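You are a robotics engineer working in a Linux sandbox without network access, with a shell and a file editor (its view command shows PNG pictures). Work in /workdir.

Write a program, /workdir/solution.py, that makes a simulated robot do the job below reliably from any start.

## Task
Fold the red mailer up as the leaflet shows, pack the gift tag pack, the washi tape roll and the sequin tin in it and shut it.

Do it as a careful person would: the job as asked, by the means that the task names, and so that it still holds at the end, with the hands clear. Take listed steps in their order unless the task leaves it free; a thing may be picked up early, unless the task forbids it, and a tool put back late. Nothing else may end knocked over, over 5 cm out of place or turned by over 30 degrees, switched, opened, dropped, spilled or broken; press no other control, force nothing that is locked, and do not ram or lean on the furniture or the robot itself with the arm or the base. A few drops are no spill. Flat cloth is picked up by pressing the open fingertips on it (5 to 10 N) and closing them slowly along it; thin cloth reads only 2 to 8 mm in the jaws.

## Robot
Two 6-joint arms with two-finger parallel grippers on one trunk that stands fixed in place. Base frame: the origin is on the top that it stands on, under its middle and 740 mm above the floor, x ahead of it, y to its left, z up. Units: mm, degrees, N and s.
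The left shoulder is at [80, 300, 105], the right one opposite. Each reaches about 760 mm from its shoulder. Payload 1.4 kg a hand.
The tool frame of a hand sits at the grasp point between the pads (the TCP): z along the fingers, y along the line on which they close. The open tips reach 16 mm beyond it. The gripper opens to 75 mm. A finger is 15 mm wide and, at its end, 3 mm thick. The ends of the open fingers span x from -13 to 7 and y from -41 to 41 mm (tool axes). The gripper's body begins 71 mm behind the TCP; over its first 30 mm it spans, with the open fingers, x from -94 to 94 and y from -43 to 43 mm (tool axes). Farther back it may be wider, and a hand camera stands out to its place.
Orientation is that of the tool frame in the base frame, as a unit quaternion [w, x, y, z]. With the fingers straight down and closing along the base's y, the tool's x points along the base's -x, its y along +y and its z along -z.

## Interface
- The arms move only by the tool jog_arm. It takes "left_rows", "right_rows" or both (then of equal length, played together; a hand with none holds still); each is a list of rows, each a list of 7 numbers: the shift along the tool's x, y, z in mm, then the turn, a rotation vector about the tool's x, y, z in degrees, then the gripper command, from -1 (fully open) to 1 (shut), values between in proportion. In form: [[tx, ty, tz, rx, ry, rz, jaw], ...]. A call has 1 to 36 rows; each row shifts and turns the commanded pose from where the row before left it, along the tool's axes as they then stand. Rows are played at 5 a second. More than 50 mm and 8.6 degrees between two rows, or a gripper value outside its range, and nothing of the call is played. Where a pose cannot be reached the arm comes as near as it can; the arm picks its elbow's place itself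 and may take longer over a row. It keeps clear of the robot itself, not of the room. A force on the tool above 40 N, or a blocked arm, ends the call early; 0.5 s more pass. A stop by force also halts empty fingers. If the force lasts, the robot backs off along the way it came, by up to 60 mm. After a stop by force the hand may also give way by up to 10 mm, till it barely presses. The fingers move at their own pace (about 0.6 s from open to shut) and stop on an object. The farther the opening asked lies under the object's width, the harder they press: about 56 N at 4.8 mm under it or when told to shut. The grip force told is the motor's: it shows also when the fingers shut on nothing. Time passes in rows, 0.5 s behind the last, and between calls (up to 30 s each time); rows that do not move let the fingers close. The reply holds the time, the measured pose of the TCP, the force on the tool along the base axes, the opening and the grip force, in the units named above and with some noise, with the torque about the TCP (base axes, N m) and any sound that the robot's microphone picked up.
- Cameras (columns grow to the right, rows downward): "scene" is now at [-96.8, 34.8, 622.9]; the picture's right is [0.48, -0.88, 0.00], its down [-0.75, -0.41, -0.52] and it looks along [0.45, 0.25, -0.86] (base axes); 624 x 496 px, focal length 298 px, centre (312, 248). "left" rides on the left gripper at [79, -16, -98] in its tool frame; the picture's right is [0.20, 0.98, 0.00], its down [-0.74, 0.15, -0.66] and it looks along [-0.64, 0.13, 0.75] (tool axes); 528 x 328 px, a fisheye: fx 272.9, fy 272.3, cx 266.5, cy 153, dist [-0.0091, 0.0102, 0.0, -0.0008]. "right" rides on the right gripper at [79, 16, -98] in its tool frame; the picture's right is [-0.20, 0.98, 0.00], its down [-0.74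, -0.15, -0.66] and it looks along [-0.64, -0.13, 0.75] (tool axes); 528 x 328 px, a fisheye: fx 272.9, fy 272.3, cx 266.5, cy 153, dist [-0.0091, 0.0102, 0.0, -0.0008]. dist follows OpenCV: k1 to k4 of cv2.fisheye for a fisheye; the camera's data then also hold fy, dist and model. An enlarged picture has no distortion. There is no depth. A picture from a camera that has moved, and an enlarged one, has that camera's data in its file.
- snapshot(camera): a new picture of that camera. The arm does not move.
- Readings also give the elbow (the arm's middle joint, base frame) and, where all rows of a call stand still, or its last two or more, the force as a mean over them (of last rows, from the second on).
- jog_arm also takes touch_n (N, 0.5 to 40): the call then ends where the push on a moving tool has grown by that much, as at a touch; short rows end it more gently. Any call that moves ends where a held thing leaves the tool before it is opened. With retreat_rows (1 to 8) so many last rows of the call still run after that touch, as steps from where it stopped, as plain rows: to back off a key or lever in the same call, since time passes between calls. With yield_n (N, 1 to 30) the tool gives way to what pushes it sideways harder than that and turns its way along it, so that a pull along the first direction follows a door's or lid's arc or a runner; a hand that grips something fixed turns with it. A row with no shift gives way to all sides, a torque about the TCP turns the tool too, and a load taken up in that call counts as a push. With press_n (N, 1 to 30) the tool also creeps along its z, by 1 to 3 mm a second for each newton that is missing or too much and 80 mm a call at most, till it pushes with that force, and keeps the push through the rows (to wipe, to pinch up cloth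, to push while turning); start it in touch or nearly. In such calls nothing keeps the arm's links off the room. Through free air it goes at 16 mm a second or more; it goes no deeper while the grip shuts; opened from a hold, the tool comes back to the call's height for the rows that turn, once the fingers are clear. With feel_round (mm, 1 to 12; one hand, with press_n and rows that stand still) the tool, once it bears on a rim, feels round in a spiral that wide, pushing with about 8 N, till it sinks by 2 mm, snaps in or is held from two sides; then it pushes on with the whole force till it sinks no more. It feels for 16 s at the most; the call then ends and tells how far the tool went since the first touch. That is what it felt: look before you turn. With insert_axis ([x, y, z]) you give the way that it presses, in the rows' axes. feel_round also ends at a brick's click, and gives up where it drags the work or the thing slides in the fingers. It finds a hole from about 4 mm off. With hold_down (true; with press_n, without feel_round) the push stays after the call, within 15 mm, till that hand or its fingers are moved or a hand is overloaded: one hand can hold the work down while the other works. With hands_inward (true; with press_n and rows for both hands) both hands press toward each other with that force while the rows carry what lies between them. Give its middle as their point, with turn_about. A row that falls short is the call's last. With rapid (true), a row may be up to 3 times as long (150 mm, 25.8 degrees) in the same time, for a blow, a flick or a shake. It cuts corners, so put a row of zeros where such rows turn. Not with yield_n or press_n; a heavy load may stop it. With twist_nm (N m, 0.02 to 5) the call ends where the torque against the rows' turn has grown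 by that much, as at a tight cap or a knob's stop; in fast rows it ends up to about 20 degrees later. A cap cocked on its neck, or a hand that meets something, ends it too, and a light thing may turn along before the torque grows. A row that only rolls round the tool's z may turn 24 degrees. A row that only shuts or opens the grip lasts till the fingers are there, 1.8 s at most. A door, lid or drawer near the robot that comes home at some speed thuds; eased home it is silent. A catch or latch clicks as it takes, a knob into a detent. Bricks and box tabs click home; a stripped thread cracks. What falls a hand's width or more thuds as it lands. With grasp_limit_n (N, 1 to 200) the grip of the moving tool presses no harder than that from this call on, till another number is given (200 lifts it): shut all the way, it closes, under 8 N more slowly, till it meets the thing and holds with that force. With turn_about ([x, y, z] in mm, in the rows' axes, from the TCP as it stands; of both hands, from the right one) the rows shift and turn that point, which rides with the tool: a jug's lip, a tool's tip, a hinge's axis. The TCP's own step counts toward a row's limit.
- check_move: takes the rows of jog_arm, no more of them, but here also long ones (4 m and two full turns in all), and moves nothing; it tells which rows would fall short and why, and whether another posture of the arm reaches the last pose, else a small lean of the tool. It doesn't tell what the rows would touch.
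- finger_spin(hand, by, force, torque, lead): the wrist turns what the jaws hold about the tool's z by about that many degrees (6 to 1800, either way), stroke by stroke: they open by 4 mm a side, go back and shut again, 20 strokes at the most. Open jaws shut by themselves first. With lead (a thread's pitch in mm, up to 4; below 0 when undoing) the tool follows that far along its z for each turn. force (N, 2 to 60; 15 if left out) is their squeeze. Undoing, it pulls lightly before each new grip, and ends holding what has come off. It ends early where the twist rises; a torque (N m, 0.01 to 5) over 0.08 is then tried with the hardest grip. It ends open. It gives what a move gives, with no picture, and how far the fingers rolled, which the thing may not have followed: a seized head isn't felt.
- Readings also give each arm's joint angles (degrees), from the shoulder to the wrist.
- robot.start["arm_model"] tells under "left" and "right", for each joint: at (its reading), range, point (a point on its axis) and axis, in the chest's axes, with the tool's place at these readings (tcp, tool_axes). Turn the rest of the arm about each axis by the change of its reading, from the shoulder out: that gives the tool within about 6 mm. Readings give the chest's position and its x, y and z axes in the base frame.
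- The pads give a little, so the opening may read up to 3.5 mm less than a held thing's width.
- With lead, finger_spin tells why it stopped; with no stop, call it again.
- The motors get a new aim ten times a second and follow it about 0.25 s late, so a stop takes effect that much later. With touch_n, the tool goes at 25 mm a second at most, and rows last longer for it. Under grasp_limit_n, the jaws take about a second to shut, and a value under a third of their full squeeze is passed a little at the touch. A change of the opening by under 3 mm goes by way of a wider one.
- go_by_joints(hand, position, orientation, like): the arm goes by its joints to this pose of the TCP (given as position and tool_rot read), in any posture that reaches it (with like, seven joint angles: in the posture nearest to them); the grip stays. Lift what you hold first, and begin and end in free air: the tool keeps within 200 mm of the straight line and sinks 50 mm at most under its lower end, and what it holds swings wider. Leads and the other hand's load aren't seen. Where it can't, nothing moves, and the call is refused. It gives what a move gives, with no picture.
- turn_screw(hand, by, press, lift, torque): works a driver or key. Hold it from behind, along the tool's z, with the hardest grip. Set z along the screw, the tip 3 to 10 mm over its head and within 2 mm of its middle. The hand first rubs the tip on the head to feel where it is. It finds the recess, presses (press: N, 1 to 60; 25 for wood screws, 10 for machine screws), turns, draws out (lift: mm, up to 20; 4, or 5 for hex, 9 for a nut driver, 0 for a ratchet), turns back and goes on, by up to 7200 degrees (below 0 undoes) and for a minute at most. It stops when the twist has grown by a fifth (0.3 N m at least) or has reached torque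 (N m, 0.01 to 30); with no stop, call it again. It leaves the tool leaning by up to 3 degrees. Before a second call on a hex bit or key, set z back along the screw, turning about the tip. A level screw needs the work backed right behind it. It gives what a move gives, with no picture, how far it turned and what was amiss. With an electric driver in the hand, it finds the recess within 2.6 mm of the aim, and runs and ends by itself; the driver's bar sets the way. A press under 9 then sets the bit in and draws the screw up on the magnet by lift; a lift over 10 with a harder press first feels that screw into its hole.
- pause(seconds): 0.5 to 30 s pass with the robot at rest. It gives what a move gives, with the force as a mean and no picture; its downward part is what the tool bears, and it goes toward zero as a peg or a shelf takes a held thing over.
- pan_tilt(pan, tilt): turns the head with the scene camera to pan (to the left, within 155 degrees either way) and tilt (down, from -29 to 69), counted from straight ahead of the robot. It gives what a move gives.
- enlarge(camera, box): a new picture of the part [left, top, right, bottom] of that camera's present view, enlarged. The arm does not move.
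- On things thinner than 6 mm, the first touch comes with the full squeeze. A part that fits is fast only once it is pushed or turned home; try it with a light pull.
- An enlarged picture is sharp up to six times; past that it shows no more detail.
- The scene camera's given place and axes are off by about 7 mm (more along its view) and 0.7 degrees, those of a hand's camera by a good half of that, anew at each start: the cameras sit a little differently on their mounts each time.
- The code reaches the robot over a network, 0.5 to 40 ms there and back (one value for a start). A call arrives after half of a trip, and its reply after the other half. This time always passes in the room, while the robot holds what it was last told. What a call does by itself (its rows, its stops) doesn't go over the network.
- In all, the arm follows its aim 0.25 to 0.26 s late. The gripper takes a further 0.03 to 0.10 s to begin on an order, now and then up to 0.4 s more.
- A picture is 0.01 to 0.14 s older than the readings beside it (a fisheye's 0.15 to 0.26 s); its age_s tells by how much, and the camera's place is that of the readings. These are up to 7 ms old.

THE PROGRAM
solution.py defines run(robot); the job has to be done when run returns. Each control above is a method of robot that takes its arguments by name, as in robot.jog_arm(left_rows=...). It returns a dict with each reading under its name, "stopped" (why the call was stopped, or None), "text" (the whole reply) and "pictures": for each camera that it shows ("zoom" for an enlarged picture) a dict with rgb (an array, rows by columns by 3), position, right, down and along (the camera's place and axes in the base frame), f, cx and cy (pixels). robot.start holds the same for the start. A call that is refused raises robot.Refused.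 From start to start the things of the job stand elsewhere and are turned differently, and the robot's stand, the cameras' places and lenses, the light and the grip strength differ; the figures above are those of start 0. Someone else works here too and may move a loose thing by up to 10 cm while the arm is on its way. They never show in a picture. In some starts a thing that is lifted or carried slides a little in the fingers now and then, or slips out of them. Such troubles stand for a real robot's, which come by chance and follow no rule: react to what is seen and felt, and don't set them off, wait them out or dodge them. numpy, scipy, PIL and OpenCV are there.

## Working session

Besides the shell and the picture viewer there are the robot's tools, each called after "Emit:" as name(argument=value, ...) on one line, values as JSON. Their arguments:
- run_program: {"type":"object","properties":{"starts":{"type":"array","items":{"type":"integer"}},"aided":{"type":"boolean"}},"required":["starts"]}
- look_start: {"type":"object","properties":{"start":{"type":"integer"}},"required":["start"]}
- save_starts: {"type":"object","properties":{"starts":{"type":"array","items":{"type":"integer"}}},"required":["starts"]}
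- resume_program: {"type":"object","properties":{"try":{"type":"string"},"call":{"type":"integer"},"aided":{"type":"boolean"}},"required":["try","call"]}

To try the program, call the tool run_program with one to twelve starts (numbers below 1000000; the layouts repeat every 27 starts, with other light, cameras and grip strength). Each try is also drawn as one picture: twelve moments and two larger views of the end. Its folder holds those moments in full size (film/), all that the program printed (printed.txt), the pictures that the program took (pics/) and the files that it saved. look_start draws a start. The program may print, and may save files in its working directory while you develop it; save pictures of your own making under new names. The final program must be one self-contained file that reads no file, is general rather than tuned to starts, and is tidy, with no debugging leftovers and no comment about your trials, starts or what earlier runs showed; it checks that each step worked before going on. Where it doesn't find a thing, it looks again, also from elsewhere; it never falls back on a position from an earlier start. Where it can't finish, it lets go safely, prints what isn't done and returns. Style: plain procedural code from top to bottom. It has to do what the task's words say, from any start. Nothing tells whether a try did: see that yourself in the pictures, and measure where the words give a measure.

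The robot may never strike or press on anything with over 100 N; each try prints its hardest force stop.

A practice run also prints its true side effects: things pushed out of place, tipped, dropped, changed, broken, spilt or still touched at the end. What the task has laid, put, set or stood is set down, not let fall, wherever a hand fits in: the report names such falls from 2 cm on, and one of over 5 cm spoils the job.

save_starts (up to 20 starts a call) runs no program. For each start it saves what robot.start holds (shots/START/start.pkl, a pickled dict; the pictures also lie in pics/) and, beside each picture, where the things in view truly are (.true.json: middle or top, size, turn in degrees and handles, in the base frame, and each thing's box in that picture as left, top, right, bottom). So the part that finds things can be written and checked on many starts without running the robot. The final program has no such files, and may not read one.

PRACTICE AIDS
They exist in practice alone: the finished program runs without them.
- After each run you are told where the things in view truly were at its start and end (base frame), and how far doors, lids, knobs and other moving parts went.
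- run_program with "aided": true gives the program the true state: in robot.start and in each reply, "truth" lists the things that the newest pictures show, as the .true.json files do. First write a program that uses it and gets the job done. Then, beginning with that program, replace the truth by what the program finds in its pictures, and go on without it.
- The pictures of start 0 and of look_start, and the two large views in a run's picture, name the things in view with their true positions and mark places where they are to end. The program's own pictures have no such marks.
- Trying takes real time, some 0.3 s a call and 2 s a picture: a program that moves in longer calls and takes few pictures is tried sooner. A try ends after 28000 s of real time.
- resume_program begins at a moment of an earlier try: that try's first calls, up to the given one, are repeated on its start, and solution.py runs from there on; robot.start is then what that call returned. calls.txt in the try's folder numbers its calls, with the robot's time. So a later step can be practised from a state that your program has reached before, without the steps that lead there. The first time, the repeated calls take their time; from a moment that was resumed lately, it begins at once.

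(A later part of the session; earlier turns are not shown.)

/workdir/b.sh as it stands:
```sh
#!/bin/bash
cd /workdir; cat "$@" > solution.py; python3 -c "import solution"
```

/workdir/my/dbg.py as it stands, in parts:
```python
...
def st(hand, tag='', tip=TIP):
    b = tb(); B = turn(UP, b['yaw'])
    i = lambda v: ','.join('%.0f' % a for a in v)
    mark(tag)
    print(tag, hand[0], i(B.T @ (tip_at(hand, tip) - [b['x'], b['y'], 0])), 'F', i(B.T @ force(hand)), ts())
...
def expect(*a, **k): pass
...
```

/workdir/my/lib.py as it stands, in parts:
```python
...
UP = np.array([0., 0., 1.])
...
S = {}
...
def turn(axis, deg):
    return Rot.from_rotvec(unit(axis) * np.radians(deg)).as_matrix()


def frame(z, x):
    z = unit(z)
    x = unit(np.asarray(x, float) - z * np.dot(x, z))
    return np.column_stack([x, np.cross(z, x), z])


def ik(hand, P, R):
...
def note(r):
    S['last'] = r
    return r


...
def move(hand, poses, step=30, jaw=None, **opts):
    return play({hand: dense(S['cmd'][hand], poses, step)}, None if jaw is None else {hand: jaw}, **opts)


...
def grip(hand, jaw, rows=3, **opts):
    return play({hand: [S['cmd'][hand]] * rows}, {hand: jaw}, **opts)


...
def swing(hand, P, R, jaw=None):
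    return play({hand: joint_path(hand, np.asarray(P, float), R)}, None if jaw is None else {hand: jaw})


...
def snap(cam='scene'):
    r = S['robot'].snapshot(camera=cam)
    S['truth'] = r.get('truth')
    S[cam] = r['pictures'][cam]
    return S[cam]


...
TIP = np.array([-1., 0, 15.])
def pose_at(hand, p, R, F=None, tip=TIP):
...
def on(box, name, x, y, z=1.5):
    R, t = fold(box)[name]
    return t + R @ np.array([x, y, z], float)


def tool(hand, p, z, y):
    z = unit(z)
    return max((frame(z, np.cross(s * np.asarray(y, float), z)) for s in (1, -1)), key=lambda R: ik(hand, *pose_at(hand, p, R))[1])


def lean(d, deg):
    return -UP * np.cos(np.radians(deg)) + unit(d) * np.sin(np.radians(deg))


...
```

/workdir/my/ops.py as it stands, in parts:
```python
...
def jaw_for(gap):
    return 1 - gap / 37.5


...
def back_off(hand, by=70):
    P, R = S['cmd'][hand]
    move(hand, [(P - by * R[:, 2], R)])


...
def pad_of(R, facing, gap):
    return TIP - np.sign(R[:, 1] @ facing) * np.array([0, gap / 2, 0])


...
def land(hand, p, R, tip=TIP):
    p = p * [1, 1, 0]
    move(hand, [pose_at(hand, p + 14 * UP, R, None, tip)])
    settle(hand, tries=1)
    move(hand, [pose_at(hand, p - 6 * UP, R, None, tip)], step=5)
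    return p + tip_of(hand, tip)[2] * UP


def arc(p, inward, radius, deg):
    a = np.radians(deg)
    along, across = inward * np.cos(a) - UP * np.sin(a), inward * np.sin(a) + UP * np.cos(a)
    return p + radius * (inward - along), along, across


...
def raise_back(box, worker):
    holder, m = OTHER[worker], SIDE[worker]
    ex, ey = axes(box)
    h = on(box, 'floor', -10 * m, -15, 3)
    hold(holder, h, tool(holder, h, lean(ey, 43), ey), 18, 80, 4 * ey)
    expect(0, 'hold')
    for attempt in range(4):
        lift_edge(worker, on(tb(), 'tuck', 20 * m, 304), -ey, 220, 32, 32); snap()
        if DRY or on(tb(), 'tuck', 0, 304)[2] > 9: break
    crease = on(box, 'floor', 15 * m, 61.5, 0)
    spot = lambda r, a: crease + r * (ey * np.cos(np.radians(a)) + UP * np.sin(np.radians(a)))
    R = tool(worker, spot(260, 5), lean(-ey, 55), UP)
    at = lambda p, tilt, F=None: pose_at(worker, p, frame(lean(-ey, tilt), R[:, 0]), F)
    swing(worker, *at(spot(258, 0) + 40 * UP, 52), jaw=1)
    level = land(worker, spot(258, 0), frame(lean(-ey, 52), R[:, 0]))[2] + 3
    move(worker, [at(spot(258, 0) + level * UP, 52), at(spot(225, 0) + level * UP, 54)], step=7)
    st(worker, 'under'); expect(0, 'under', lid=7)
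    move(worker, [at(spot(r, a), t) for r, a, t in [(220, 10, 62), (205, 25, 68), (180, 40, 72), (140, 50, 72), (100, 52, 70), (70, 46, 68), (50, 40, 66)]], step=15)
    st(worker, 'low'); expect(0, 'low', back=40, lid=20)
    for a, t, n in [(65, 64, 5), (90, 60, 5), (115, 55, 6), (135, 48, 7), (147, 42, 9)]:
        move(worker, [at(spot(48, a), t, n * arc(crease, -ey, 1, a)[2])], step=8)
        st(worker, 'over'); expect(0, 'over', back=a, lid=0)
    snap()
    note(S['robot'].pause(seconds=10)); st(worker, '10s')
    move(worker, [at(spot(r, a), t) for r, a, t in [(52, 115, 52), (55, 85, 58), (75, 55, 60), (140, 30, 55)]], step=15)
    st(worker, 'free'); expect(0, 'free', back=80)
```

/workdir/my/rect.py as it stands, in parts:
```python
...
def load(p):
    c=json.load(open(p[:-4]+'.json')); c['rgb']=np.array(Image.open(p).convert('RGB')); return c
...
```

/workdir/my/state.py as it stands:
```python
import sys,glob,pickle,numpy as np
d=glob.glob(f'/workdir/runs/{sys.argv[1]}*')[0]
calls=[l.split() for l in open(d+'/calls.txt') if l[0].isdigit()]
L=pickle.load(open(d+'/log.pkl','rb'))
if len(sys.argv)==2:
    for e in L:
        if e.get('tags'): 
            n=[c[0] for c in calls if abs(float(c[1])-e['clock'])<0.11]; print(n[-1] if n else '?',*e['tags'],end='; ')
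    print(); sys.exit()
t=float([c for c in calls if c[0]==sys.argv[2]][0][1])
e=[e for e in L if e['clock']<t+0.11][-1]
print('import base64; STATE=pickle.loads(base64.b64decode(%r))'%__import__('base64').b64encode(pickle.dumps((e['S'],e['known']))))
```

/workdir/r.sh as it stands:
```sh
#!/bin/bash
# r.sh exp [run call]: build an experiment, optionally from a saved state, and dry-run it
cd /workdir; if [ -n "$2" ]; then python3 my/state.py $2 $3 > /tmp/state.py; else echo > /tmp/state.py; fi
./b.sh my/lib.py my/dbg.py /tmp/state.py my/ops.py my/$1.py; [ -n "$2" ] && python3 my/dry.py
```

View /workdir/my/leaf.png

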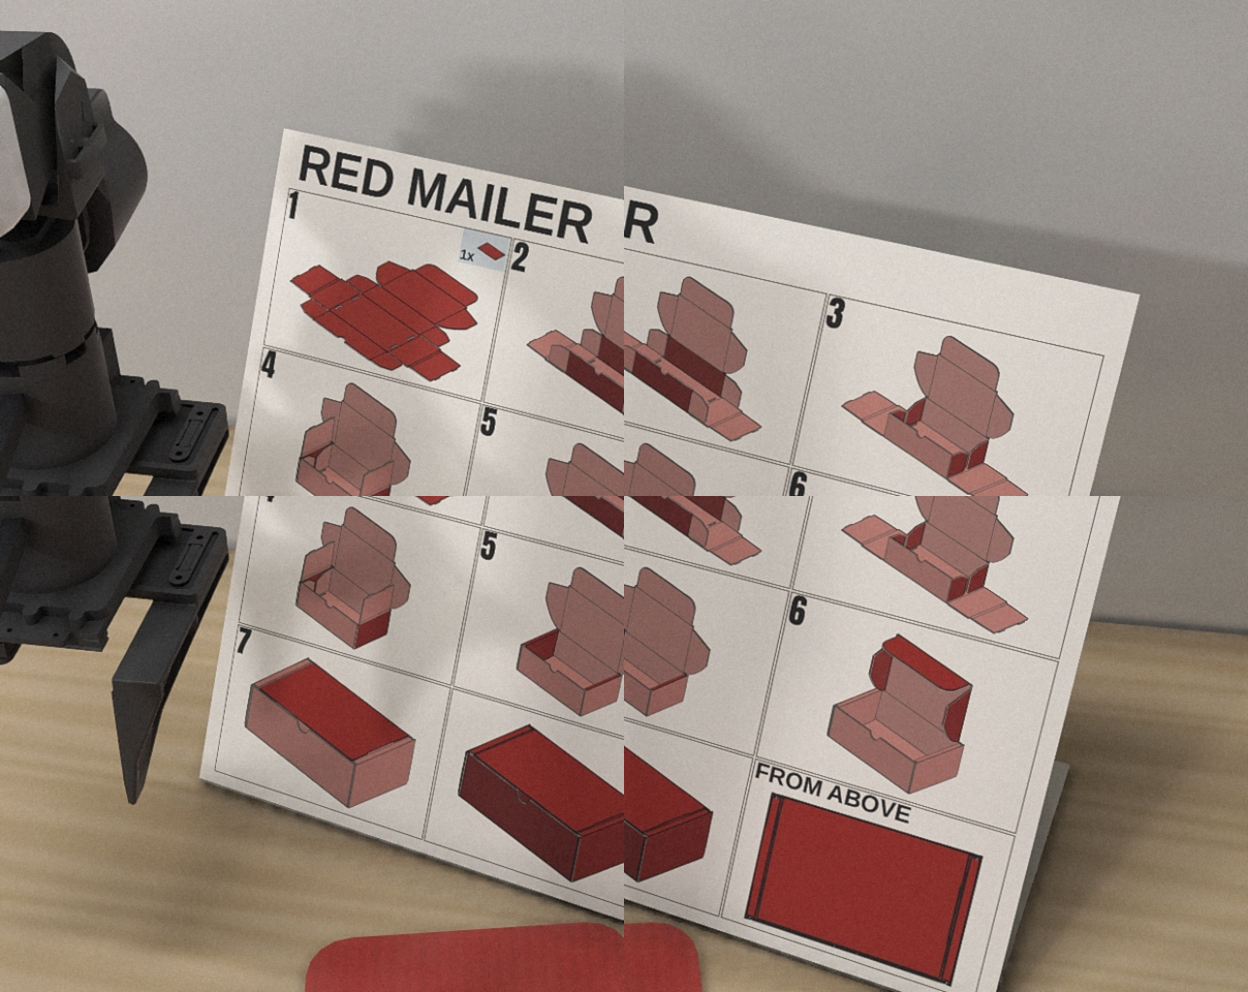

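View /workdir/start0/pics/000_scene.png

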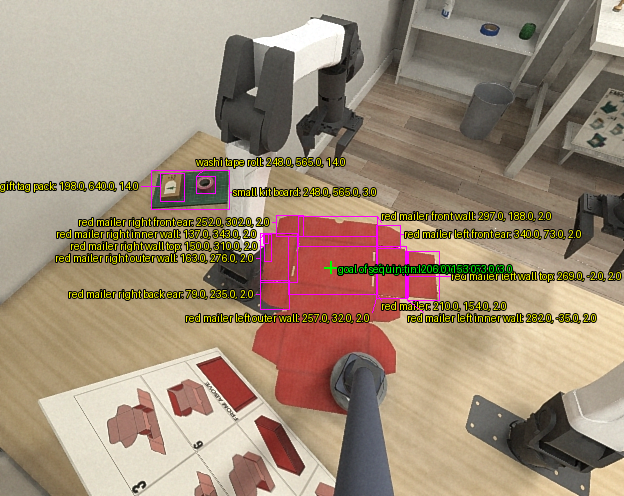

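```bash
cd /workdir; python3 my/state.py 044; python3 - <<'E'
s=open('my/ops.py').read()
s=s.replace("at(spot(225, 0) + level * UP, 54)], step=7)","at(spot(236, 0) + (level + 2) * UP, 56)], step=7)")
s=s.replace("[(220, 10, 62), (205, 25, 68),","[(228, 5, 60), (222, 12, 64), (205, 25, 68),")
open('my/ops.py','w').write(s)
E
./r.sh e14 033 58
```

```text
64 hold; 70 push; 71 lifted; 73 set; 79 push; 80 lifted; 82 set; 
hold | l q=[-15   4 139  23 -41 -20] sl=36 | fing+1/front 12, rack/front 4, rack/front ear-1 11, body/front 1, body/front ear-1 10 | r q=[  0 -15 114  65   0   0] sl=23 |  | self r.cam-upper 74
lifted | l q=[-15   4 139  23 -41 -20] sl=36 | fing+1/front 12, rack/front 4, rack/front ear-1 11, body/front 1, body/front ear-1 10 | r q=[ 49  12  94  76 -29  54] sl=12 |  | self l.cam-upper 101
under | l q=[-15   4 139  23 -41 -20] sl=36 | fing+1/front 12, rack/front 4, rack/front ear-1 11, body/front 1, body/front ear-1 10 | r q=[-11  21 128  46  55 -18] sl=33 | body/table 9, fing+1/tuck 8 | self r.cam-upper 76
low | l q=[-15   4 139  23 -41 -20] sl=36 | fing+1/front 12, rack/front 4, rack/front ear-1 11, body/front 1, body/front ear-1 10 | r q=[ 26  16 140 -21  55  51] sl=33 | fing+1/back -1, fing+1/lid -1, fing-1/back -0, fing-1/lid 4, body/lid 7, body/wing-1 7 | self l.fing-r.fing 88
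over | l q=[-15   4 139  23 -41 -20] sl=36 | fing+1/front 12, rack/front 4, rack/front ear-1 11, body/front 1, body/front ear-1 10 | r q=[ 30  14 137 -17  51  53] sl=37 | fing+1/back -1, fing+1/lid 5, fing-1/back -1, fing-1/lid 11 | self l.fing-r.fing 74
over | l q=[-15   4 139  23 -41 -20] sl=36 | fing+1/front 12, rack/front 4, rack/front ear-1 11, body/front 1, body/front ear-1 10 | r q=[ 34  14 132 -10  46  53] sl=42 | fing+1/back -1, fing+1/lid 9, fing-1/back -1 | self l.fing-r.fing 58
over | l q=[-15   4 139  23 -41 -20] sl=36 | fing+1/front 12, rack/front 4, rack/front ear-1 11, body/front 1, body/front ear-1 10 | r q=[ 38  16 126  -3  40  54] sl=48 | fing+1/back -1, fing-1/back -1 | self l.fing-r.fing 39
over | l q=[-15   4 139  23 -41 -20] sl=36 | fing+1/front 12, rack/front 4, rack/front ear-1 11, body/front 1, body/lid 1, body/front ear-1 10, body/wing-1 2, wrist/tuck -1, m5/tuck 6 | r q=[ 41  18 119   6  34  53] sl=54 | fing+1/back -1, fing-1/back -0 | self l.fing-r.fing 23
over | l q=[-15   4 139  23 -41 -20] sl=36 | fing+1/front 12, fing-1/lid -1, fing-1/wing-1 2, rack/front 4, rack/lid -1, rack/front ear-1 11, rack/wing-1 2, body/front 1, body/lid -0, body/tuck 9, body/front ear-1 10, body/wing-1 2, motor/lid -1, motor/tuck -1, cam/lid -1, cam/tuck 2, cam/wing+1 -1, stalk/lid -1, stalk/tuck -1, stalk/wing+1 5, wrist/tuck -1, m5/tuck 2 | r q=[ 44  21 113  14  29  52] sl=59 | fing+1/back -1, fing-1/back -0 | self l.fing-r.fing 15
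free | l q=[-15   4 139  23 -41 -20] sl=36 | fing+1/front 12, rack/front 4, rack/front ear-1 11, body/front 1, body/front ear-1 10 | r q=[ 14   3 131  28  53  23] sl=35 |  | self l.cam-upper 101
calls 25 rows 145
```

Emit:
resume_program(try="033_start0", call=58, aided=true)

```text
start 0: the program ran to its end; ended at 132 s after 30 calls; force stops 1, the hardest at 40 N; side effects: parcel front is still touched; picture: runs/045_start0/film.png
truly, at the start (base frame, mm): red mailer middle [210.0, 154.0, 2.0], turned 111.0 degrees; gift tag pack middle [198.0, 640.0, 14.0], turned 37.0 degrees; red mailer inside top [206.0, 153.0, 3.0], turned 111.0 degrees; washi tape roll middle [248.0, 565.0, 14.0], turned 34.0 degrees; sequin tin middle [299.0, 491.0, 14.0], turned 34.0 degrees; red mailer right front ear middle [252.0, 302.0, 2.0], turned to -0.0 degrees (shut 90.0, open 0.0); red mailer front wall middle [297.0, 188.0, 2.0], turned to 0.0 degrees (shut 90.0, open 0.0); red mailer left front ear middle [340.0, 73.0, 2.0], turned to -0.0 degrees (shut 90.0, open 0.0); red mailer right outer wall middle [163.0, 276.0, 2.0], turned to 0.0 degrees (shut 90.0, open 0.0); red mailer right wall top middle [150.0, 310.0, 2.0], turned to 0.0 degrees (shut 90.0, open 0.0); red mailer right inner wall middle [137.0, 343.0, 2.0], turned to 0.0 degrees (shut 90.0, open 0.0); red mailer left inner wall middle [282.0, -35.0, 2.0], turned to 0.0 degrees (shut 90.0, open 0.0); red mailer left outer wall middle [257.0, 32.0, 2.0], turned to 0.0 degrees (shut 90.0, open 0.0); small kit board middle [248.0, 565.0, 3.0], turned 34.0 degrees; red mailer left wall top middle [269.0, -2.0, 2.0], turned to 0.0 degrees (shut 90.0, open 0.0); red mailer right back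 ear middle [79.0, 235.0, 2.0], turned to 0.0 degrees (shut 90.0, open 0.0)
truly, at the end (base frame, mm): red mailer middle [269.0, 88.0, 2.0], turned 180.0 degrees; gift tag pack middle [198.0, 640.0, 14.0], turned 37.0 degrees; red mailer inside top [269.0, 84.0, 3.0], turned 180.0 degrees; washi tape roll middle [248.0, 565.0, 14.0], turned 34.0 degrees; sequin tin middle [299.0, 491.0, 14.0], turned 34.0 degrees; red mailer tuck flap middle [267.0, -185.0, 26.0], turned to 0.7 degrees (shut 90.0, open 0.0); red mailer front wall middle [270.0, 176.0, 20.0], turned to 34.7 degrees (shut 90.0, open 0.0); red mailer right front ear middle [148.0, 173.0, 24.0], turned to 11.6 degrees (shut 90.0, open 0.0); red mailer right outer wall middle [138.0, 90.0, 2.0], turned to 0.0 degrees (shut 90.0, open 0.0); red mailer lid middle [268.0, -97.0, 11.0], turned to 9.3 degrees (shut 90.0, open 0.0); red mailer back wall middle [269.0, -6.0, 2.0], turned to -0.0 degrees (shut 90.0, open 0.0); red mailer left front ear middle [392.0, 175.0, 19.0], turned to 0.0 degrees (shut 90.0, open 0.0); red mailer left outer wall middle [400.0, 87.0, 2.0], turned to 0.0 degrees (shut 90.0, open 0.0); red mailer left lid wing middle [379.0, -99.0, 12.0], turned to 0.8 degrees (shut 90.0, open 0.0); red mailer right wall top middle [102.0, 90.0, 2.0], turned to 0.0 degrees (shut 90.0, open 0.0); red mailer right back ear middle [146.0, -3.0, 2.0], turned to 0.1 degrees (shut 90.0, open 0.0)
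truly, parts that move: red mailer right front ear turns from 90 (shut) to 0 (open) degrees: -0 at the start, -0 to 11.7 on the way, 11.6 at the end; red mailer front wall turns from 90 (shut) to 0 (open) degrees: 0 at the start, 0 to 44.5 on the way, 34.7 at the end; red mailer left front ear turns from 90 (shut) to 0 (open) degrees: -0 at the start, -0 to -0 on the way, 0 at the end; red mailer right outer wall turns from 90 (shut) to 0 (open) degrees: 0 at the start, 0 to 0 on the way, 0 at the end; red mailer right wall top turns from 90 (shut) to 0 (open) degrees: 0 at the start, 0 to 0 on the way, 0 at the end; red mailer right inner wall turns from 90 (shut) to 0 (open) degrees: 0 at the start, 0 to 0 on the way, 0 at the end; red mailer left inner wall turns from 90 (shut) to 0 (open) degrees: 0 at the start, 0 to 0 on the way, 0 at the end; red mailer left outer wall turns from 90 (shut) to 0 (open) degrees: 0 at the start, 0 to 0.2 on the way, 0 at the end
hold l 11,-27,1 F -2,-5,21 (270,90,179) F36 fe+12
push r -15,300,2 F -1,6,6 (270,90,179) F35 fe+12
lifted r -22,217,106 F 1,1,-1 (270,90,179) F35 fe+12
set r -20,319,100 F -0,-2,-0 (270,90,179) F35 fe+12
push r -16,300,2 F -1,7,5 (270,90,179) F35 fe+12
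lifted r -15,257,119 F 2,8,2 (270,90,179) F35 B3 L37 T6 fe+12
set r -14,321,116 F -1,-1,2 (270,90,179) F34 L9 fe+12
STOP stopped in row 7 (right hand): the force on the tool passed its limit at 40 N (the readings are from after the stop); the commanded pose is now the measured one []
 l 11,-25,6 F 0,-0,-1 (269,88,180) F35 L9 fe+12
 r -15,299,13 F 0,0,-0 (269,88,180) F35 L9 fe+12
```

```bash
cd /workdir; tail -8 runs/045_start0/calls.txt | cut -c1-400; python3 - <<'E'
import pickle,numpy as np,sys
sys.path.insert(0,'my')
from lib import *
L=pickle.load(open('runs/045_start0/log.pkl','rb'))
for e in L[-6:]:
    r=e['r']; w,x,y,z=r['right_tool_rot']; R=Rot.from_quat([x,y,z,w]).as_matrix()
    c=e['S']['cmd']['right']
    print(e['clock'],np.array(r['right_position'])+R@TIP,R[:,2]*100,'cmd',c[0]+c[1]@TIP,c[1][:,2]*100,r['right_ft_force'],r['right_joint angles'],r['stopped'])
E
```

```text
81 123.5 s jog_arm
82 123.5 s snapshot
83 127.1 s jog_arm
84 127.8 s jog_arm
85 128.7 s jog_arm
86 130.0 s jog_arm
87 131.8 s jog_arm
88 131.8 s snapshot
123.5 [ 283.5 -198.4  104.8] [ 33.9 -35.  -87.3] cmd [ 285.1 -198.5  107.6] [ 35.2 -34.2 -87.1] [1.2, 1.0, 1.6] [39.2, -3.2, 0.0, 110.6, 69.9, 119.0, 42.9] None
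127.1 [ 281.5 -221.    38.5] [ -0.7  78.1 -62.5] cmd [ 285.  -221.5   40. ] [  0.   78.8 -61.6] [-0.7, 0.9, 0.8] [-13.3, 14.1, 0.0, 123.2, 59.4, 40.7, -20.2] None
127.8 [ 282.7 -222.2   13. ] [ -0.8  78.2 -62.3] cmd [ 285.  -221.5   14. ] [  0.   78.8 -61.6] [-0.2, 0.3, 0.4] [-13.5, 17.9, 0.0, 125.2, 53.8, 40.7, -20.4] None
128.7 [ 284.7 -222.    12.2] [  0.3  78.7 -61.6] cmd [ 285.  -221.5   14. ] [  0.   78.8 -61.6] [0.8, 0.5, 0.8] [-13.6, 18.0, 0.0, 125.3, 53.2, 40.1, -21.4] None
130.0 [ 286.2 -221.3    6.9] [  1.1  80.1 -59.9] cmd [ 285.  -221.5   -6. ] [  0.   78.8 -61.6] [-0.6, -7.1, 10.3] [-14.2, 19.7, 0.0, 125.7, 51.8, 38.8, -21.1] None
131.8 [ 284.3 -210.8   13.3] [  0.   82.1 -57.1] cmd [ 285.  -199.5   11.9] [  0.   82.9 -55.9] [0.0, 0.0, -0.5] [-12.7, 19.3, 0.0, 126.0, 52.1, 36.7, -20.5] stopped in row 7 (right hand): the force on the tool passed its limit at 40 N (the readings are from after the stop); the commanded pose is now the measured one
```

View /workdir/runs/045_start0/film/10_132s.png

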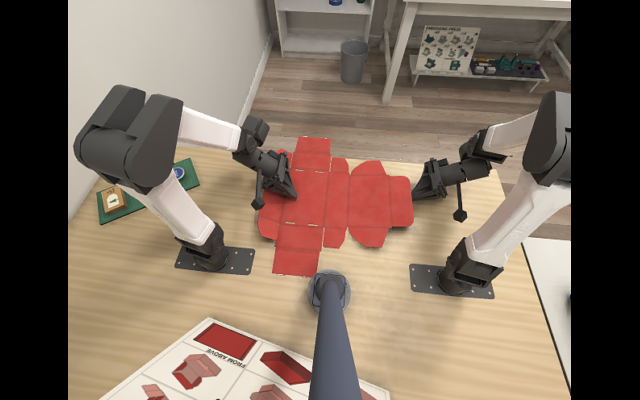

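```bash
cd /workdir; python3 - <<'E'
s=open('my/ops.py').read()
s=s.replace("R[:, 0]))[2] + 3\n","R[:, 0]))[2] + 8\n    move(worker, [at(spot(258, 0) + (level + 4) * UP, 56)] * 2); st(worker, 'clear')\n")
s=s.replace("at(spot(236, 0) + (level + 2) * UP, 56)], step=7)","at(spot(234, 0) + level * UP, 58)], step=7)").replace("at(spot(258, 0) + level * UP, 52), ","at(spot(258, 0) + level * UP, 56), ")
s=s.replace("[(228, 5, 60), ","[(228, 6, 60), ")
open('my/ops.py','w').write(s)
E
./r.sh e14 033 58 | grep '!!'
```

```text
(no output)
```

Emit:
resume_program(try="033_start0", call=58, aided=true)

```text
start 0: the program ran to its end; ended at 148 s after 34 calls; force stops 0; side effects: none; picture: runs/046_start0/film.png
truly, at the start (base frame, mm): red mailer middle [210.0, 154.0, 2.0], turned 111.0 degrees; gift tag pack middle [198.0, 640.0, 14.0], turned 37.0 degrees; red mailer inside top [206.0, 153.0, 3.0], turned 111.0 degrees; washi tape roll middle [248.0, 565.0, 14.0], turned 34.0 degrees; sequin tin middle [299.0, 491.0, 14.0], turned 34.0 degrees; red mailer right front ear middle [252.0, 302.0, 2.0], turned to -0.0 degrees (shut 90.0, open 0.0); red mailer front wall middle [297.0, 188.0, 2.0], turned to 0.0 degrees (shut 90.0, open 0.0); red mailer left front ear middle [340.0, 73.0, 2.0], turned to -0.0 degrees (shut 90.0, open 0.0); red mailer right outer wall middle [163.0, 276.0, 2.0], turned to 0.0 degrees (shut 90.0, open 0.0); red mailer right wall top middle [150.0, 310.0, 2.0], turned to 0.0 degrees (shut 90.0, open 0.0); red mailer right inner wall middle [137.0, 343.0, 2.0], turned to 0.0 degrees (shut 90.0, open 0.0); red mailer left inner wall middle [282.0, -35.0, 2.0], turned to 0.0 degrees (shut 90.0, open 0.0); red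 mailer left outer wall middle [257.0, 32.0, 2.0], turned to 0.0 degrees (shut 90.0, open 0.0); small kit board middle [248.0, 565.0, 3.0], turned 34.0 degrees; red mailer left wall top middle [269.0, -2.0, 2.0], turned to 0.0 degrees (shut 90.0, open 0.0); red mailer right back ear middle [79.0, 235.0, 2.0], turned to 0.0 degrees (shut 90.0, open 0.0)
truly, at the end (base frame, mm): red mailer middle [270.0, 90.0, 2.0], turned -180.0 degrees; gift tag pack middle [198.0, 640.0, 14.0], turned 37.0 degrees; red mailer inside top [270.0, 86.0, 3.0], turned -180.0 degrees; washi tape roll middle [248.0, 565.0, 14.0], turned 34.0 degrees; sequin tin middle [299.0, 491.0, 14.0], turned 34.0 degrees; red mailer front wall middle [270.0, 178.0, 19.0], turned to 33.6 degrees (shut 90.0, open 0.0); red mailer right front ear middle [148.0, 174.0, 23.0], turned to 11.6 degrees (shut 90.0, open 0.0); red mailer left front ear middle [392.0, 177.0, 19.0], turned to 0.0 degrees (shut 90.0, open 0.0); red mailer right outer wall middle [139.0, 89.0, 2.0], turned to 0.0 degrees (shut 90.0, open 0.0); red mailer left outer wall middle [401.0, 90.0, 2.0], turned to 0.0 degrees (shut 90.0, open 0.0); red mailer right wall top middle [103.0, 89.0, 2.0], turned to -0.0 degrees (shut 90.0, open 0.0); red mailer back wall middle [270.0, -4.0, 10.0], turned to 14.5 degrees (shut 90.0, open 0.0); red mailer lid middle [270.0, -26.0, 77.0], turned to 83.6 degrees (shut 90.0, open 0.0); red mailer left wall top middle [437.0, 90.0, 2.0], turned to 0.0 degrees (shut 90.0, open 0.0); red mailer tuck flap middle [270.0, -21.0, 165.0], turned to -13.5 degrees (shut 90.0, open 0.0); red mailer right inner wall middle [68.0, 89.0, 2.0], turned to 0.0 degrees (shut 90.0, open 0.0)
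truly, parts that move: red mailer right front ear turns from 90 (shut) to 0 (open) degrees: -0 at the start, -0 to 11.7 on the way, 11.6 at the end; red mailer front wall turns from 90 (shut) to 0 (open) degrees: 0 at the start, 0 to 44.5 on the way, 33.6 at the end; red mailer left front ear turns from 90 (shut) to 0 (open) degrees: -0 at the start, -0 to -0 on the way, 0 at the end; red mailer right outer wall turns from 90 (shut) to 0 (open) degrees: 0 at the start, 0 to 0 on the way, 0 at the end; red mailer right wall top turns from 90 (shut) to 0 (open) degrees: 0 at the start, 0 to 0 on the way, -0 at the end; red mailer right inner wall turns from 90 (shut) to 0 (open) degrees: 0 at the start, 0 to 0 on the way, 0 at the end; red mailer left inner wall turns from 90 (shut) to 0 (open) degrees: 0 at the start, 0 to 0 on the way, 0 at the end; red mailer left outer wall turns from 90 (shut) to 0 (open) degrees: 0 at the start, 0 to 0.2 on the way, 0 at the end
hold l 10,-27,1 F -2,-4,19 (270,90,180) F34 fe+12
push r -15,299,2 F -1,7,6 (270,90,180) F34 fe+12
lifted r -14,257,118 F 1,9,2 (270,90,180) F34 B2 L38 T7 fe+12
set r -12,320,114 F -1,-2,-1 (270,90,180) F34 L10 fe+12
clear r -10,309,19 F 2,-2,1 (270,90,180) F34 L9 fe+12
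under r -12,289,13 F -0,1,0 (270,90,180) F34 L9 fe+12
low r -20,94,47 F 1,4,4 (270,90,180) F34 B18 L134 fe+12
over r -18,68,62 F 0,2,-0 (270,90,180) F34 B25 L132 fe+12
over r -18,46,65 F 2,4,1 (270,90,180) F34 B28 L134 fe+12
over r -19,23,66 F 1,3,3 (270,90,180) F34 B32 L136 fe+12 w+-1 w--1
over r -19,16,59 F 1,9,9 (270,90,180) F34 B35 L138 T-13 fe+12 w+-4 w--4
over r -19,1,53 F 1,5,10 (270,90,180) F34 B40 L139 T-28 fe+12 w+-7 w--7
10s r -19,0,53 F 1,2,9 (270,90,180) F34 B40 L139 T-28 fe+12 w+-8 w--8
free r -14,176,65 F -0,-0,-1 (270,90,180) F34 B14 L84 T-14 fe+12 w+-1 w--1
end l 16,-81,66 F -1,1,-1 (270,90,-180) F34 B14 L84 T-14 fe+12 w+-1 w--1
```

```bash
cd /workdir; python3 - <<'E'
s=open('my/ops.py').read()
i=s.index("    crease = on(box, 'floor', 15 * m, 61.5, 0)")
s=s[:i]+'''    crease = on(box, 'floor', 15 * m, 61.5, 0)
    spot = lambda r, a: crease + r * (ey * np.cos(np.radians(a)) + UP * np.sin(np.radians(a)))
    R = tool(worker, spot(260, 5), lean(-ey, 55), UP)
    leant = lambda tilt: frame(lean(-ey, tilt), R[:, 0])
    at = lambda p, tilt, F=None, tip=TIP: pose_at(worker, p, leant(tilt), F, tip)
    pad = pad_of(R, UP, 40)
    swing(worker, *at(spot(258, 0) + 40 * UP, 58, None, pad), jaw=jaw_for(40))
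    level = land(worker, spot(258, 0), leant(58), pad)[2] + 8
    move(worker, [at(spot(258, 0) + (level + 4) * UP, 60, None, pad)] * 2)
    move(worker, [at(spot(220, 0) + level * UP, 62, None, pad)], step=8)
    st(worker, 'under', pad); expect(0, 'under', lid=8)
    tuck = lambda b, l, t: at(on({**box, 'back': b, 'lid': l, 'tuck': t}, 'tuck', 15 * m, 280), 90 - b - l - t)
    move(worker, [tuck(5, 15, 6)], step=12)
    grip(worker, 1, 3)
    st(worker, 'pinched'); expect(0, 'pinched', back=5, lid=15, tuck=6)
    for b, l, t in [(25, 12, 0), (50, 12, -5), (80, 12, -10)]:
        move(worker, [tuck(b - 14, l, t), tuck(b - 7, l, t), tuck(b, l, t)], step=20)
        st(worker, 'arc'); expect(0, 'arc', back=b, lid=l, tuck=t)
    snap()
    move(worker, [tuck(b, 12, 0) for b in (70, 60, 50, 40)], step=20)
    grip(worker, jaw_for(30), 2); back_off(worker, 45)
    st(worker, 'off'); expect(0, 'off', back=38, lid=8, tuck=0)
    move(worker, [at(spot(270, 25), 55), at(spot(220, 14), 62), at(spot(130, 14), 64), at(spot(62, 22), 64)], step=25, jaw=1)
    st(worker, 'low'); expect(0, 'low', back=38, lid=8)
    for a, t, n in [(40, 64, 4), (65, 64, 5), (90, 60, 5), (115, 55, 6), (135, 48, 7), (147, 42, 9)]:
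        move(worker, [at(spot(48, a), t, n * arc(crease, -ey, 1, a)[2])], step=8)
        st(worker, 'over'); expect(0, 'over', back=a, lid=5)
    snap()
    note(S['robot'].pause(seconds=10)); st(worker, '10s')
    move(worker, [at(spot(r, a), t) for r, a, t in [(52, 115, 52), (55, 85, 58), (75, 55, 60), (140, 30, 55)]], step=15)
    st(worker, 'free'); expect(0, 'free', back=80)
'''
open('my/ops.py','w').write(s)
E
./r.sh e14 033 58 | sed 's/| l q=[^|]*|[^|]*|/|/' | cut -c1-220
```

```text
hold | r q=[  0 -15 114  65   0   0] sl=23 |  | self r.cam-upper 74
lifted | r q=[ 49  12  94  76 -29  54] sl=12 |  | self l.cam-upper 101
!! line 540 right fing-1 z=-8
under | r q=[ -7  19 129  45  61 -15] sl=27 | fing-1/tuck 10 | self r.cam-upper 77
pinched | r q=[ -7  14 125  55  63 -16] sl=25 | fing+1/tuck -1, fing-1/tuck -1 | self r.cam-upper 69
arc | r q=[  2   0 118  58  53   4] sl=30 | fing+1/tuck -1, fing-1/tuck -1 | self r.cam-upper 92
arc | r q=[24  1 93 70 30 28] sl=18 | fing+1/tuck -1, fing-1/tuck -1 | self l.cam-upper 101
UNREACH right 7 8 (array([ 48.2,  45.6,  13.8, 114.7,   5.3,  48.4]), np.float64(-26.693361562649173))
arc | r q=[ 48  46  14 115   5  48] sl=-27 | fing+1/tuck -1, fing-1/tuck -1 | self l.cam-upper 101
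UNREACH right 0 11 (array([ 46.6,  40.1,  23.5, 110.6,   5.5,  46.9]), np.float64(-22.583487757519492))
off | r q=[11 -1 94 78 37 14] sl=10 |  | self l.cam-upper 101
low | r q=[ 23  16 140 -15  56  45] sl=32 | body/lid 1, body/tuck 11, body/wing-1 1 | self l.cam-upper 101
over | r q=[ 27  15 139 -17  53  49] sl=35 | fing+1/back -1, fing+1/lid -1, fing+1/wing-1 1, fing-1/back -0, fing-1/lid 4, rack/lid -1, rack/wing-1 -1, body/lid 1, body/wing-1 1, motor/lid 6, cam/lid 2, cam/wing+1 9, for
over | r q=[ 30  14 137 -17  51  53] sl=37 | fing+1/back -1, fing+1/lid 5, fing-1/back -1, fing-1/lid 11 | self l.fing-r.fing 74
over | r q=[ 34  14 132 -10  46  53] sl=42 | fing+1/back -1, fing+1/lid 9, fing-1/back -1 | self l.fing-r.fing 58
over | r q=[ 38  16 126  -3  40  54] sl=48 | fing+1/back -1, fing-1/back -1 | self l.fing-r.fing 39
over | r q=[ 41  18 119   6  34  53] sl=54 | fing+1/back -1, fing-1/back -0 | self l.fing-r.fing 23
over | r q=[ 44  21 113  14  29  52] sl=59 | fing+1/back -1, fing-1/back -0 | self l.fing-r.fing 15
free | r q=[ 14   3 131  28  53  23] sl=35 |  | self l.cam-upper 101
calls 35 rows 184
```

Emit:
resume_program(try="033_start0", call=58, aided=true)

```text
start 0: the program ran to its end; ended at 125 s after 27 calls; force stops 0; side effects: parcel is still touched; parcel flap is still touched; picture: runs/047_start0/film.png
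truly, at the start (base frame, mm): red mailer middle [210.0, 154.0, 2.0], turned 111.0 degrees; gift tag pack middle [198.0, 640.0, 14.0], turned 37.0 degrees; red mailer inside top [206.0, 153.0, 3.0], turned 111.0 degrees; washi tape roll middle [248.0, 565.0, 14.0], turned 34.0 degrees; sequin tin middle [299.0, 491.0, 14.0], turned 34.0 degrees; red mailer right front ear middle [252.0, 302.0, 2.0], turned to -0.0 degrees (shut 90.0, open 0.0); red mailer front wall middle [297.0, 188.0, 2.0], turned to 0.0 degrees (shut 90.0, open 0.0); red mailer left front ear middle [340.0, 73.0, 2.0], turned to -0.0 degrees (shut 90.0, open 0.0); red mailer right outer wall middle [163.0, 276.0, 2.0], turned to 0.0 degrees (shut 90.0, open 0.0); red mailer right wall top middle [150.0, 310.0, 2.0], turned to 0.0 degrees (shut 90.0, open 0.0); red mailer right inner wall middle [137.0, 343.0, 2.0], turned to 0.0 degrees (shut 90.0, open 0.0); red mailer left inner wall middle [282.0, -35.0, 2.0], turned to 0.0 degrees (shut 90.0, open 0.0); red mailer left outer wall middle [257.0, 32.0, 2.0], turned to 0.0 degrees (shut 90.0, open 0.0); small kit board middle [248.0, 565.0, 3.0], turned 34.0 degrees; red mailer left wall top middle [269.0, -2.0, 2.0], turned to 0.0 degrees (shut 90.0, open 0.0); red mailer right back ear middle [79.0, 235.0, 2.0], turned to 0.0 degrees (shut 90.0, open 0.0)
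truly, at the end (base frame, mm): red mailer middle [271.0, 88.0, 4.0], turned -180.0 degrees; gift tag pack middle [198.0, 640.0, 14.0], turned 37.0 degrees; red mailer inside top [271.0, 84.0, 5.0], turned -180.0 degrees; washi tape roll middle [248.0, 565.0, 14.0], turned 34.0 degrees; sequin tin middle [299.0, 491.0, 14.0], turned 34.0 degrees; red mailer tuck flap middle [271.0, -30.0, 208.0], turned to -6.3 degrees (shut 90.0, open 0.0); red mailer front wall middle [270.0, 176.0, 18.0], turned to 33.7 degrees (shut 90.0, open 0.0); red mailer lid middle [271.0, -15.0, 121.0], turned to 23.8 degrees (shut 90.0, open 0.0); red mailer back wall middle [271.0, 9.0, 34.0], turned to 56.8 degrees (shut 90.0, open 0.0); red mailer right front ear middle [148.0, 172.0, 23.0], turned to 11.6 degrees (shut 90.0, open 0.0); red mailer right outer wall middle [140.0, 87.0, 4.0], turned to 0.5 degrees (shut 90.0, open 0.0); red mailer left lid wing middle [382.0, -15.0, 122.0], turned to 0.9 degrees (shut 90.0, open 0.0); red mailer left front ear middle [393.0, 176.0, 18.0], turned to 0.0 degrees (shut 90.0, open 0.0); red mailer left outer wall middle [402.0, 88.0, 4.0], turned to 0.4 degrees (shut 90.0, open 0.0); red mailer right lid wing middle [160.0, -16.0, 121.0], turned to 0.1 degrees (shut 90.0, open 0.0); red mailer right back ear middle [148.0, 9.0, 32.0], turned to 0.1 degrees (shut 90.0, open 0.0)
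truly, parts that move: red mailer right front ear turns from 90 (shut) to 0 (open) degrees: -0 at the start, -0 to 11.7 on the way, 11.6 at the end; red mailer front wall turns from 90 (shut) to 0 (open) degrees: 0 at the start, 0 to 44.5 on the way, 33.7 at the end; red mailer left front ear turns from 90 (shut) to 0 (open) degrees: -0 at the start, -0 to -0 on the way, 0 at the end; red mailer right outer wall turns from 90 (shut) to 0 (open) degrees: 0 at the start, 0 to 0.5 on the way, 0.5 at the end; red mailer right wall top turns from 90 (shut) to 0 (open) degrees: 0 at the start, 0 to 0 on the way, 0 at the end; red mailer right inner wall turns from 90 (shut) to 0 (open) degrees: 0 at the start, 0 to 0 on the way, 0 at the end; red mailer left inner wall turns from 90 (shut) to 0 (open) degrees: 0 at the start, 0 to 0 on the way, 0 at the end; red mailer left outer wall turns from 90 (shut) to 0 (open) degrees: 0 at the start, 0 to 0.4 on the way, 0.4 at the end
hold l 10,-27,1 F -2,-4,19 (270,90,180) F34 fe+12
push r -15,299,2 F -1,7,7 (270,90,180) F34 fe+12
lifted r -14,258,118 F 0,8,3 (270,90,180) F34 B3 L37 T7 fe+12
set r -12,320,114 F -1,-2,-1 (270,90,180) F34 L9 fe+12
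under r -12,275,14 F -1,2,-0 (270,90,180) F34 L9 fe+12
pinched r -12,261,60 F -1,1,1 (270,90,180) F34 B1 L18 T8 fe+12
arc r -11,235,114 F 2,-1,-4 (270,89,180) F34 B14 L24 fe+12
arc r -9,176,178 F 4,2,-5 (271,88,-180 t2 z4) F34 B36 L26 T-3 fe+12
UNREACH right 7 8 (array([ 48.2,  45.6,  13.8, 114.7,   5.3,  48.4]), np.float64(-26.693361562649173))
STOP None [('right hand out of reach, approached as far as the arm can', 'row 6 (row 6: joint 4 at its end (1 is at the shoulder); short by 13.0 mm and 3.0 degrees)')]
 l 11,-25,2 F -1,-2,16 (271,88,-180 t2 z4) F34 B57 L24 T-6 fe+12
 r -8,116,206 F 4,3,-5 (271,88,-180 t2 z4) F34 B57 L24 T-6 fe+12
```

```bash
cd /workdir; cat > /tmp/a.py <<'E'
import sys;sys.path.insert(0,'/workdir/my')
from lib import *
for X,Y in [(270,90),(250,70),(240,50)]:
  box=dict(x=X,y=Y,yaw=180);ex,ey=turn(UP,180)[:,0],turn(UP,180)[:,1]
  for b,l,t in [(60,10,-10),(70,8,-10),(70,8,-20),(75,8,-25),(80,8,-30)]:
    p=on({**box,'back':b,'lid':l,'tuck':t},'tuck',15,280)
    out=[]
    for sw in (0,15,30):
        z=turn(np.cross(lean(-ey,90-b-l-t),ex),sw)@lean(-ey,90-b-l-t)
        if z[0]<0: z=z*[-1,1,1]
        R=tool('right',p,z,np.cross(lean(-ey,90-b-l-t),ex))
        q,sl=ik('right',*pose_at('right',p,R)); out.append(round(sl))
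    print(X,Y,b,l,t,p,out)
E
python3 /tmp/a.py
```

```text
270 90 60 10 -10 [255.  -61.9 199.5] [15, 28, 38]
270 90 70 8 -10 [255.  -31.4 211. ] [7, 19, 29]
270 90 70 8 -20 [255.  -36.7 208.3] [17, 30, 40]
270 90 75 8 -25 [255.  -21.  211.7] [17, 30, 40]
270 90 80 8 -30 [255.   -5.1 213.7] [18, 30, 40]
250 70 60 10 -10 [235.  -81.9 199.5] [14, 26, 35]
250 70 70 8 -10 [235.  -51.4 211. ] [7, 18, 27]
250 70 70 8 -20 [235.  -56.7 208.3] [16, 28, 37]
250 70 75 8 -25 [235.  -41.  211.7] [17, 29, 37]
250 70 80 8 -30 [235.  -25.1 213.7] [18, 29, 38]
240 50 60 10 -10 [ 225.  -101.9  199.5] [12, 24, 33]
240 50 70 8 -10 [225.  -71.4 211. ] [7, 17, 26]
240 50 70 8 -20 [225.  -76.7 208.3] [14, 26, 35]
240 50 75 8 -25 [225.  -61.  211.7] [15, 27, 35]
240 50 80 8 -30 [225.  -45.1 213.7] [17, 28, 36]
```

```bash
cd /workdir; python3 - <<'E'
s=open('my/ops.py').read()
s=s.replace("[(25, 12, 0), (50, 12, -5), (80, 12, -10)]","[(25, 12, 0), (50, 10, -5), (75, 8, -22)]")
s=s.replace("[tuck(b, 12, 0) for b in (70, 60, 50, 40)]","[tuck(b, 10, t) for b, t in ((60, -12), (48, -5), (35, 0))]")
s=s.replace("at(spot(220, 14), 62), at(spot(130, 14), 64), at(spot(62, 22), 64)]","at(spot(220, 8), 60), at(spot(130, 8), 60), at(spot(50, 18), 60)]")
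open('my/ops.py','w').write(s)
E
./r.sh e14 033 58 | grep -E '!!|UNRE'
```

```text
!! line 540 right fing-1 z=-8
```

Emit:
resume_program(try="033_start0", call=58, aided=true)

```text
start 0: the program ran to its end; ended at 160 s after 44 calls; force stops 0; side effects: none; picture: runs/048_start0/film.png
truly, at the start (base frame, mm): red mailer middle [210.0, 154.0, 2.0], turned 111.0 degrees; gift tag pack middle [198.0, 640.0, 14.0], turned 37.0 degrees; red mailer inside top [206.0, 153.0, 3.0], turned 111.0 degrees; washi tape roll middle [248.0, 565.0, 14.0], turned 34.0 degrees; sequin tin middle [299.0, 491.0, 14.0], turned 34.0 degrees; red mailer right front ear middle [252.0, 302.0, 2.0], turned to -0.0 degrees (shut 90.0, open 0.0); red mailer front wall middle [297.0, 188.0, 2.0], turned to 0.0 degrees (shut 90.0, open 0.0); red mailer left front ear middle [340.0, 73.0, 2.0], turned to -0.0 degrees (shut 90.0, open 0.0); red mailer right outer wall middle [163.0, 276.0, 2.0], turned to 0.0 degrees (shut 90.0, open 0.0); red mailer right wall top middle [150.0, 310.0, 2.0], turned to 0.0 degrees (shut 90.0, open 0.0); red mailer right inner wall middle [137.0, 343.0, 2.0], turned to 0.0 degrees (shut 90.0, open 0.0); red mailer left inner wall middle [282.0, -35.0, 2.0], turned to 0.0 degrees (shut 90.0, open 0.0); red mailer left outer wall middle [257.0, 32.0, 2.0], turned to 0.0 degrees (shut 90.0, open 0.0); small kit board middle [248.0, 565.0, 3.0], turned 34.0 degrees; red mailer left wall top middle [269.0, -2.0, 2.0], turned to 0.0 degrees (shut 90.0, open 0.0); red mailer right back ear middle [79.0, 235.0, 2.0], turned to 0.0 degrees (shut 90.0, open 0.0)
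truly, at the end (base frame, mm): red mailer middle [271.0, 92.0, 2.0], turned -176.0 degrees; gift tag pack middle [198.0, 640.0, 14.0], turned 37.0 degrees; red mailer inside top [271.0, 88.0, 3.0], turned -176.0 degrees; washi tape roll middle [248.0, 565.0, 14.0], turned 34.0 degrees; sequin tin middle [299.0, 491.0, 14.0], turned 34.0 degrees; red mailer front wall middle [264.0, 180.0, 20.0], turned to 34.2 degrees (shut 90.0, open 0.0); red mailer right front ear middle [143.0, 167.0, 24.0], turned to 11.5 degrees (shut 90.0, open 0.0); red mailer left front ear middle [386.0, 188.0, 19.0], turned to -0.0 degrees (shut 90.0, open 0.0); red mailer back wall middle [276.0, 27.0, 34.0], turned to 83.4 degrees (shut 90.0, open 0.0); red mailer lid middle [276.0, 21.0, 126.0], turned to 4.5 degrees (shut 90.0, open 0.0); red mailer right outer wall middle [140.0, 82.0, 2.0], turned to 0.1 degrees (shut 90.0, open 0.0); red mailer left outer wall middle [401.0, 102.0, 2.0], turned to 0.0 degrees (shut 90.0, open 0.0); red mailer right lid wing middle [165.0, 13.0, 127.0], turned to 0.1 degrees (shut 90.0, open 0.0); red mailer right wall top middle [104.0, 79.0, 2.0], turned to -0.1 degrees (shut 90.0, open 0.0); red mailer right back ear middle [154.0, 15.0, 32.0], turned to -5.6 degrees (shut 90.0, open 0.0); red mailer left lid wing middle [387.0, 30.0, 127.0], turned to -0.2 degrees (shut 90.0, open 0.0)
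truly, parts that move: red mailer right front ear turns from 90 (shut) to 0 (open) degrees: -0 at the start, -0 to 11.7 on the way, 11.5 at the end; red mailer front wall turns from 90 (shut) to 0 (open) degrees: 0 at the start, 0 to 44.5 on the way, 34.2 at the end; red mailer left front ear turns from 90 (shut) to 0 (open) degrees: -0 at the start, -0 to -0 on the way, -0 at the end; red mailer right outer wall turns from 90 (shut) to 0 (open) degrees: 0 at the start, 0 to 0.6 on the way, 0.1 at the end; red mailer right wall top turns from 90 (shut) to 0 (open) degrees: 0 at the start, -0.1 to 0 on the way, -0.1 at the end; red mailer right inner wall turns from 90 (shut) to 0 (open) degrees: 0 at the start, 0 to 0 on the way, 0 at the end; red mailer left inner wall turns from 90 (shut) to 0 (open) degrees: 0 at the start, 0 to 0 on the way, 0 at the end; red mailer left outer wall turns from 90 (shut) to 0 (open) degrees: 0 at the start, 0 to 0.7 on the way, 0 at the end
hold l 10,-27,1 F -2,-4,19 (270,90,180) F34 fe+12
push r -15,299,2 F -1,7,6 (270,90,180) F34 fe+12
lifted r -14,257,118 F 1,9,2 (270,90,180) F34 B2 L38 T7 fe+12
set r -12,320,114 F -1,-2,-1 (270,90,180) F34 L9 fe+12
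under r -13,274,14 F 0,1,0 (270,90,180) F34 L9 fe+12
pinched r -12,260,62 F -1,-1,-1 (270,90,180) F34 B2 L18 T7 fe+12
arc r -12,235,115 F 0,-2,-4 (270,89,180) F34 B14 L24 fe+12
arc r -11,180,174 F 3,0,-6 (270,88,-180 t2 z4) F34 B34 L26 T-4 fe+12
arc r -9,117,201 F 4,4,-6 (270,87,180) F34 B60 L22 T-15 fe+12
off r -12,246,177 F 3,-1,-1 (271,87,-180) F34 B22 L14 fe+12
low r -7,102,21 F 1,1,-1 (271,93,-176) F34 B36 L21 fe+12
over r -9,93,33 F -0,3,-2 (271,92,-176) F34 B44 L15 fe+12
over r -9,81,41 F 1,5,-5 (271,92,-176) F34 B67 L15 fe+12
over r -9,59,44 F 0,4,-5 (271,92,-176) F34 B100 L15 fe+12
over r -9,43,37 F 2,8,0 (271,92,-176) F34 B126 L14 fe+12
over r -8,37,32 F 1,13,7 (271,92,-176) F34 B136 L2 fe+12 be+-3 be--3
over r -8,35,29 F 2,14,11 (271,92,-176) F34 B141 L-5 fe+12 be+-13 be--13
10s r -8,35,29 F 2,13,11 (271,93,-176) F34 B143 L-7 fe+12 be+-18 be--18
free r 1,177,64 F 0,-0,-1 (271,92,-176) F34 B129 L10 T-1 fe+12 be+-6 be--18
end l 11,-81,66 F 0,2,-3 (271,92,-176) F34 B83 L4 T-1 fe+12 be+-6 be--6
```

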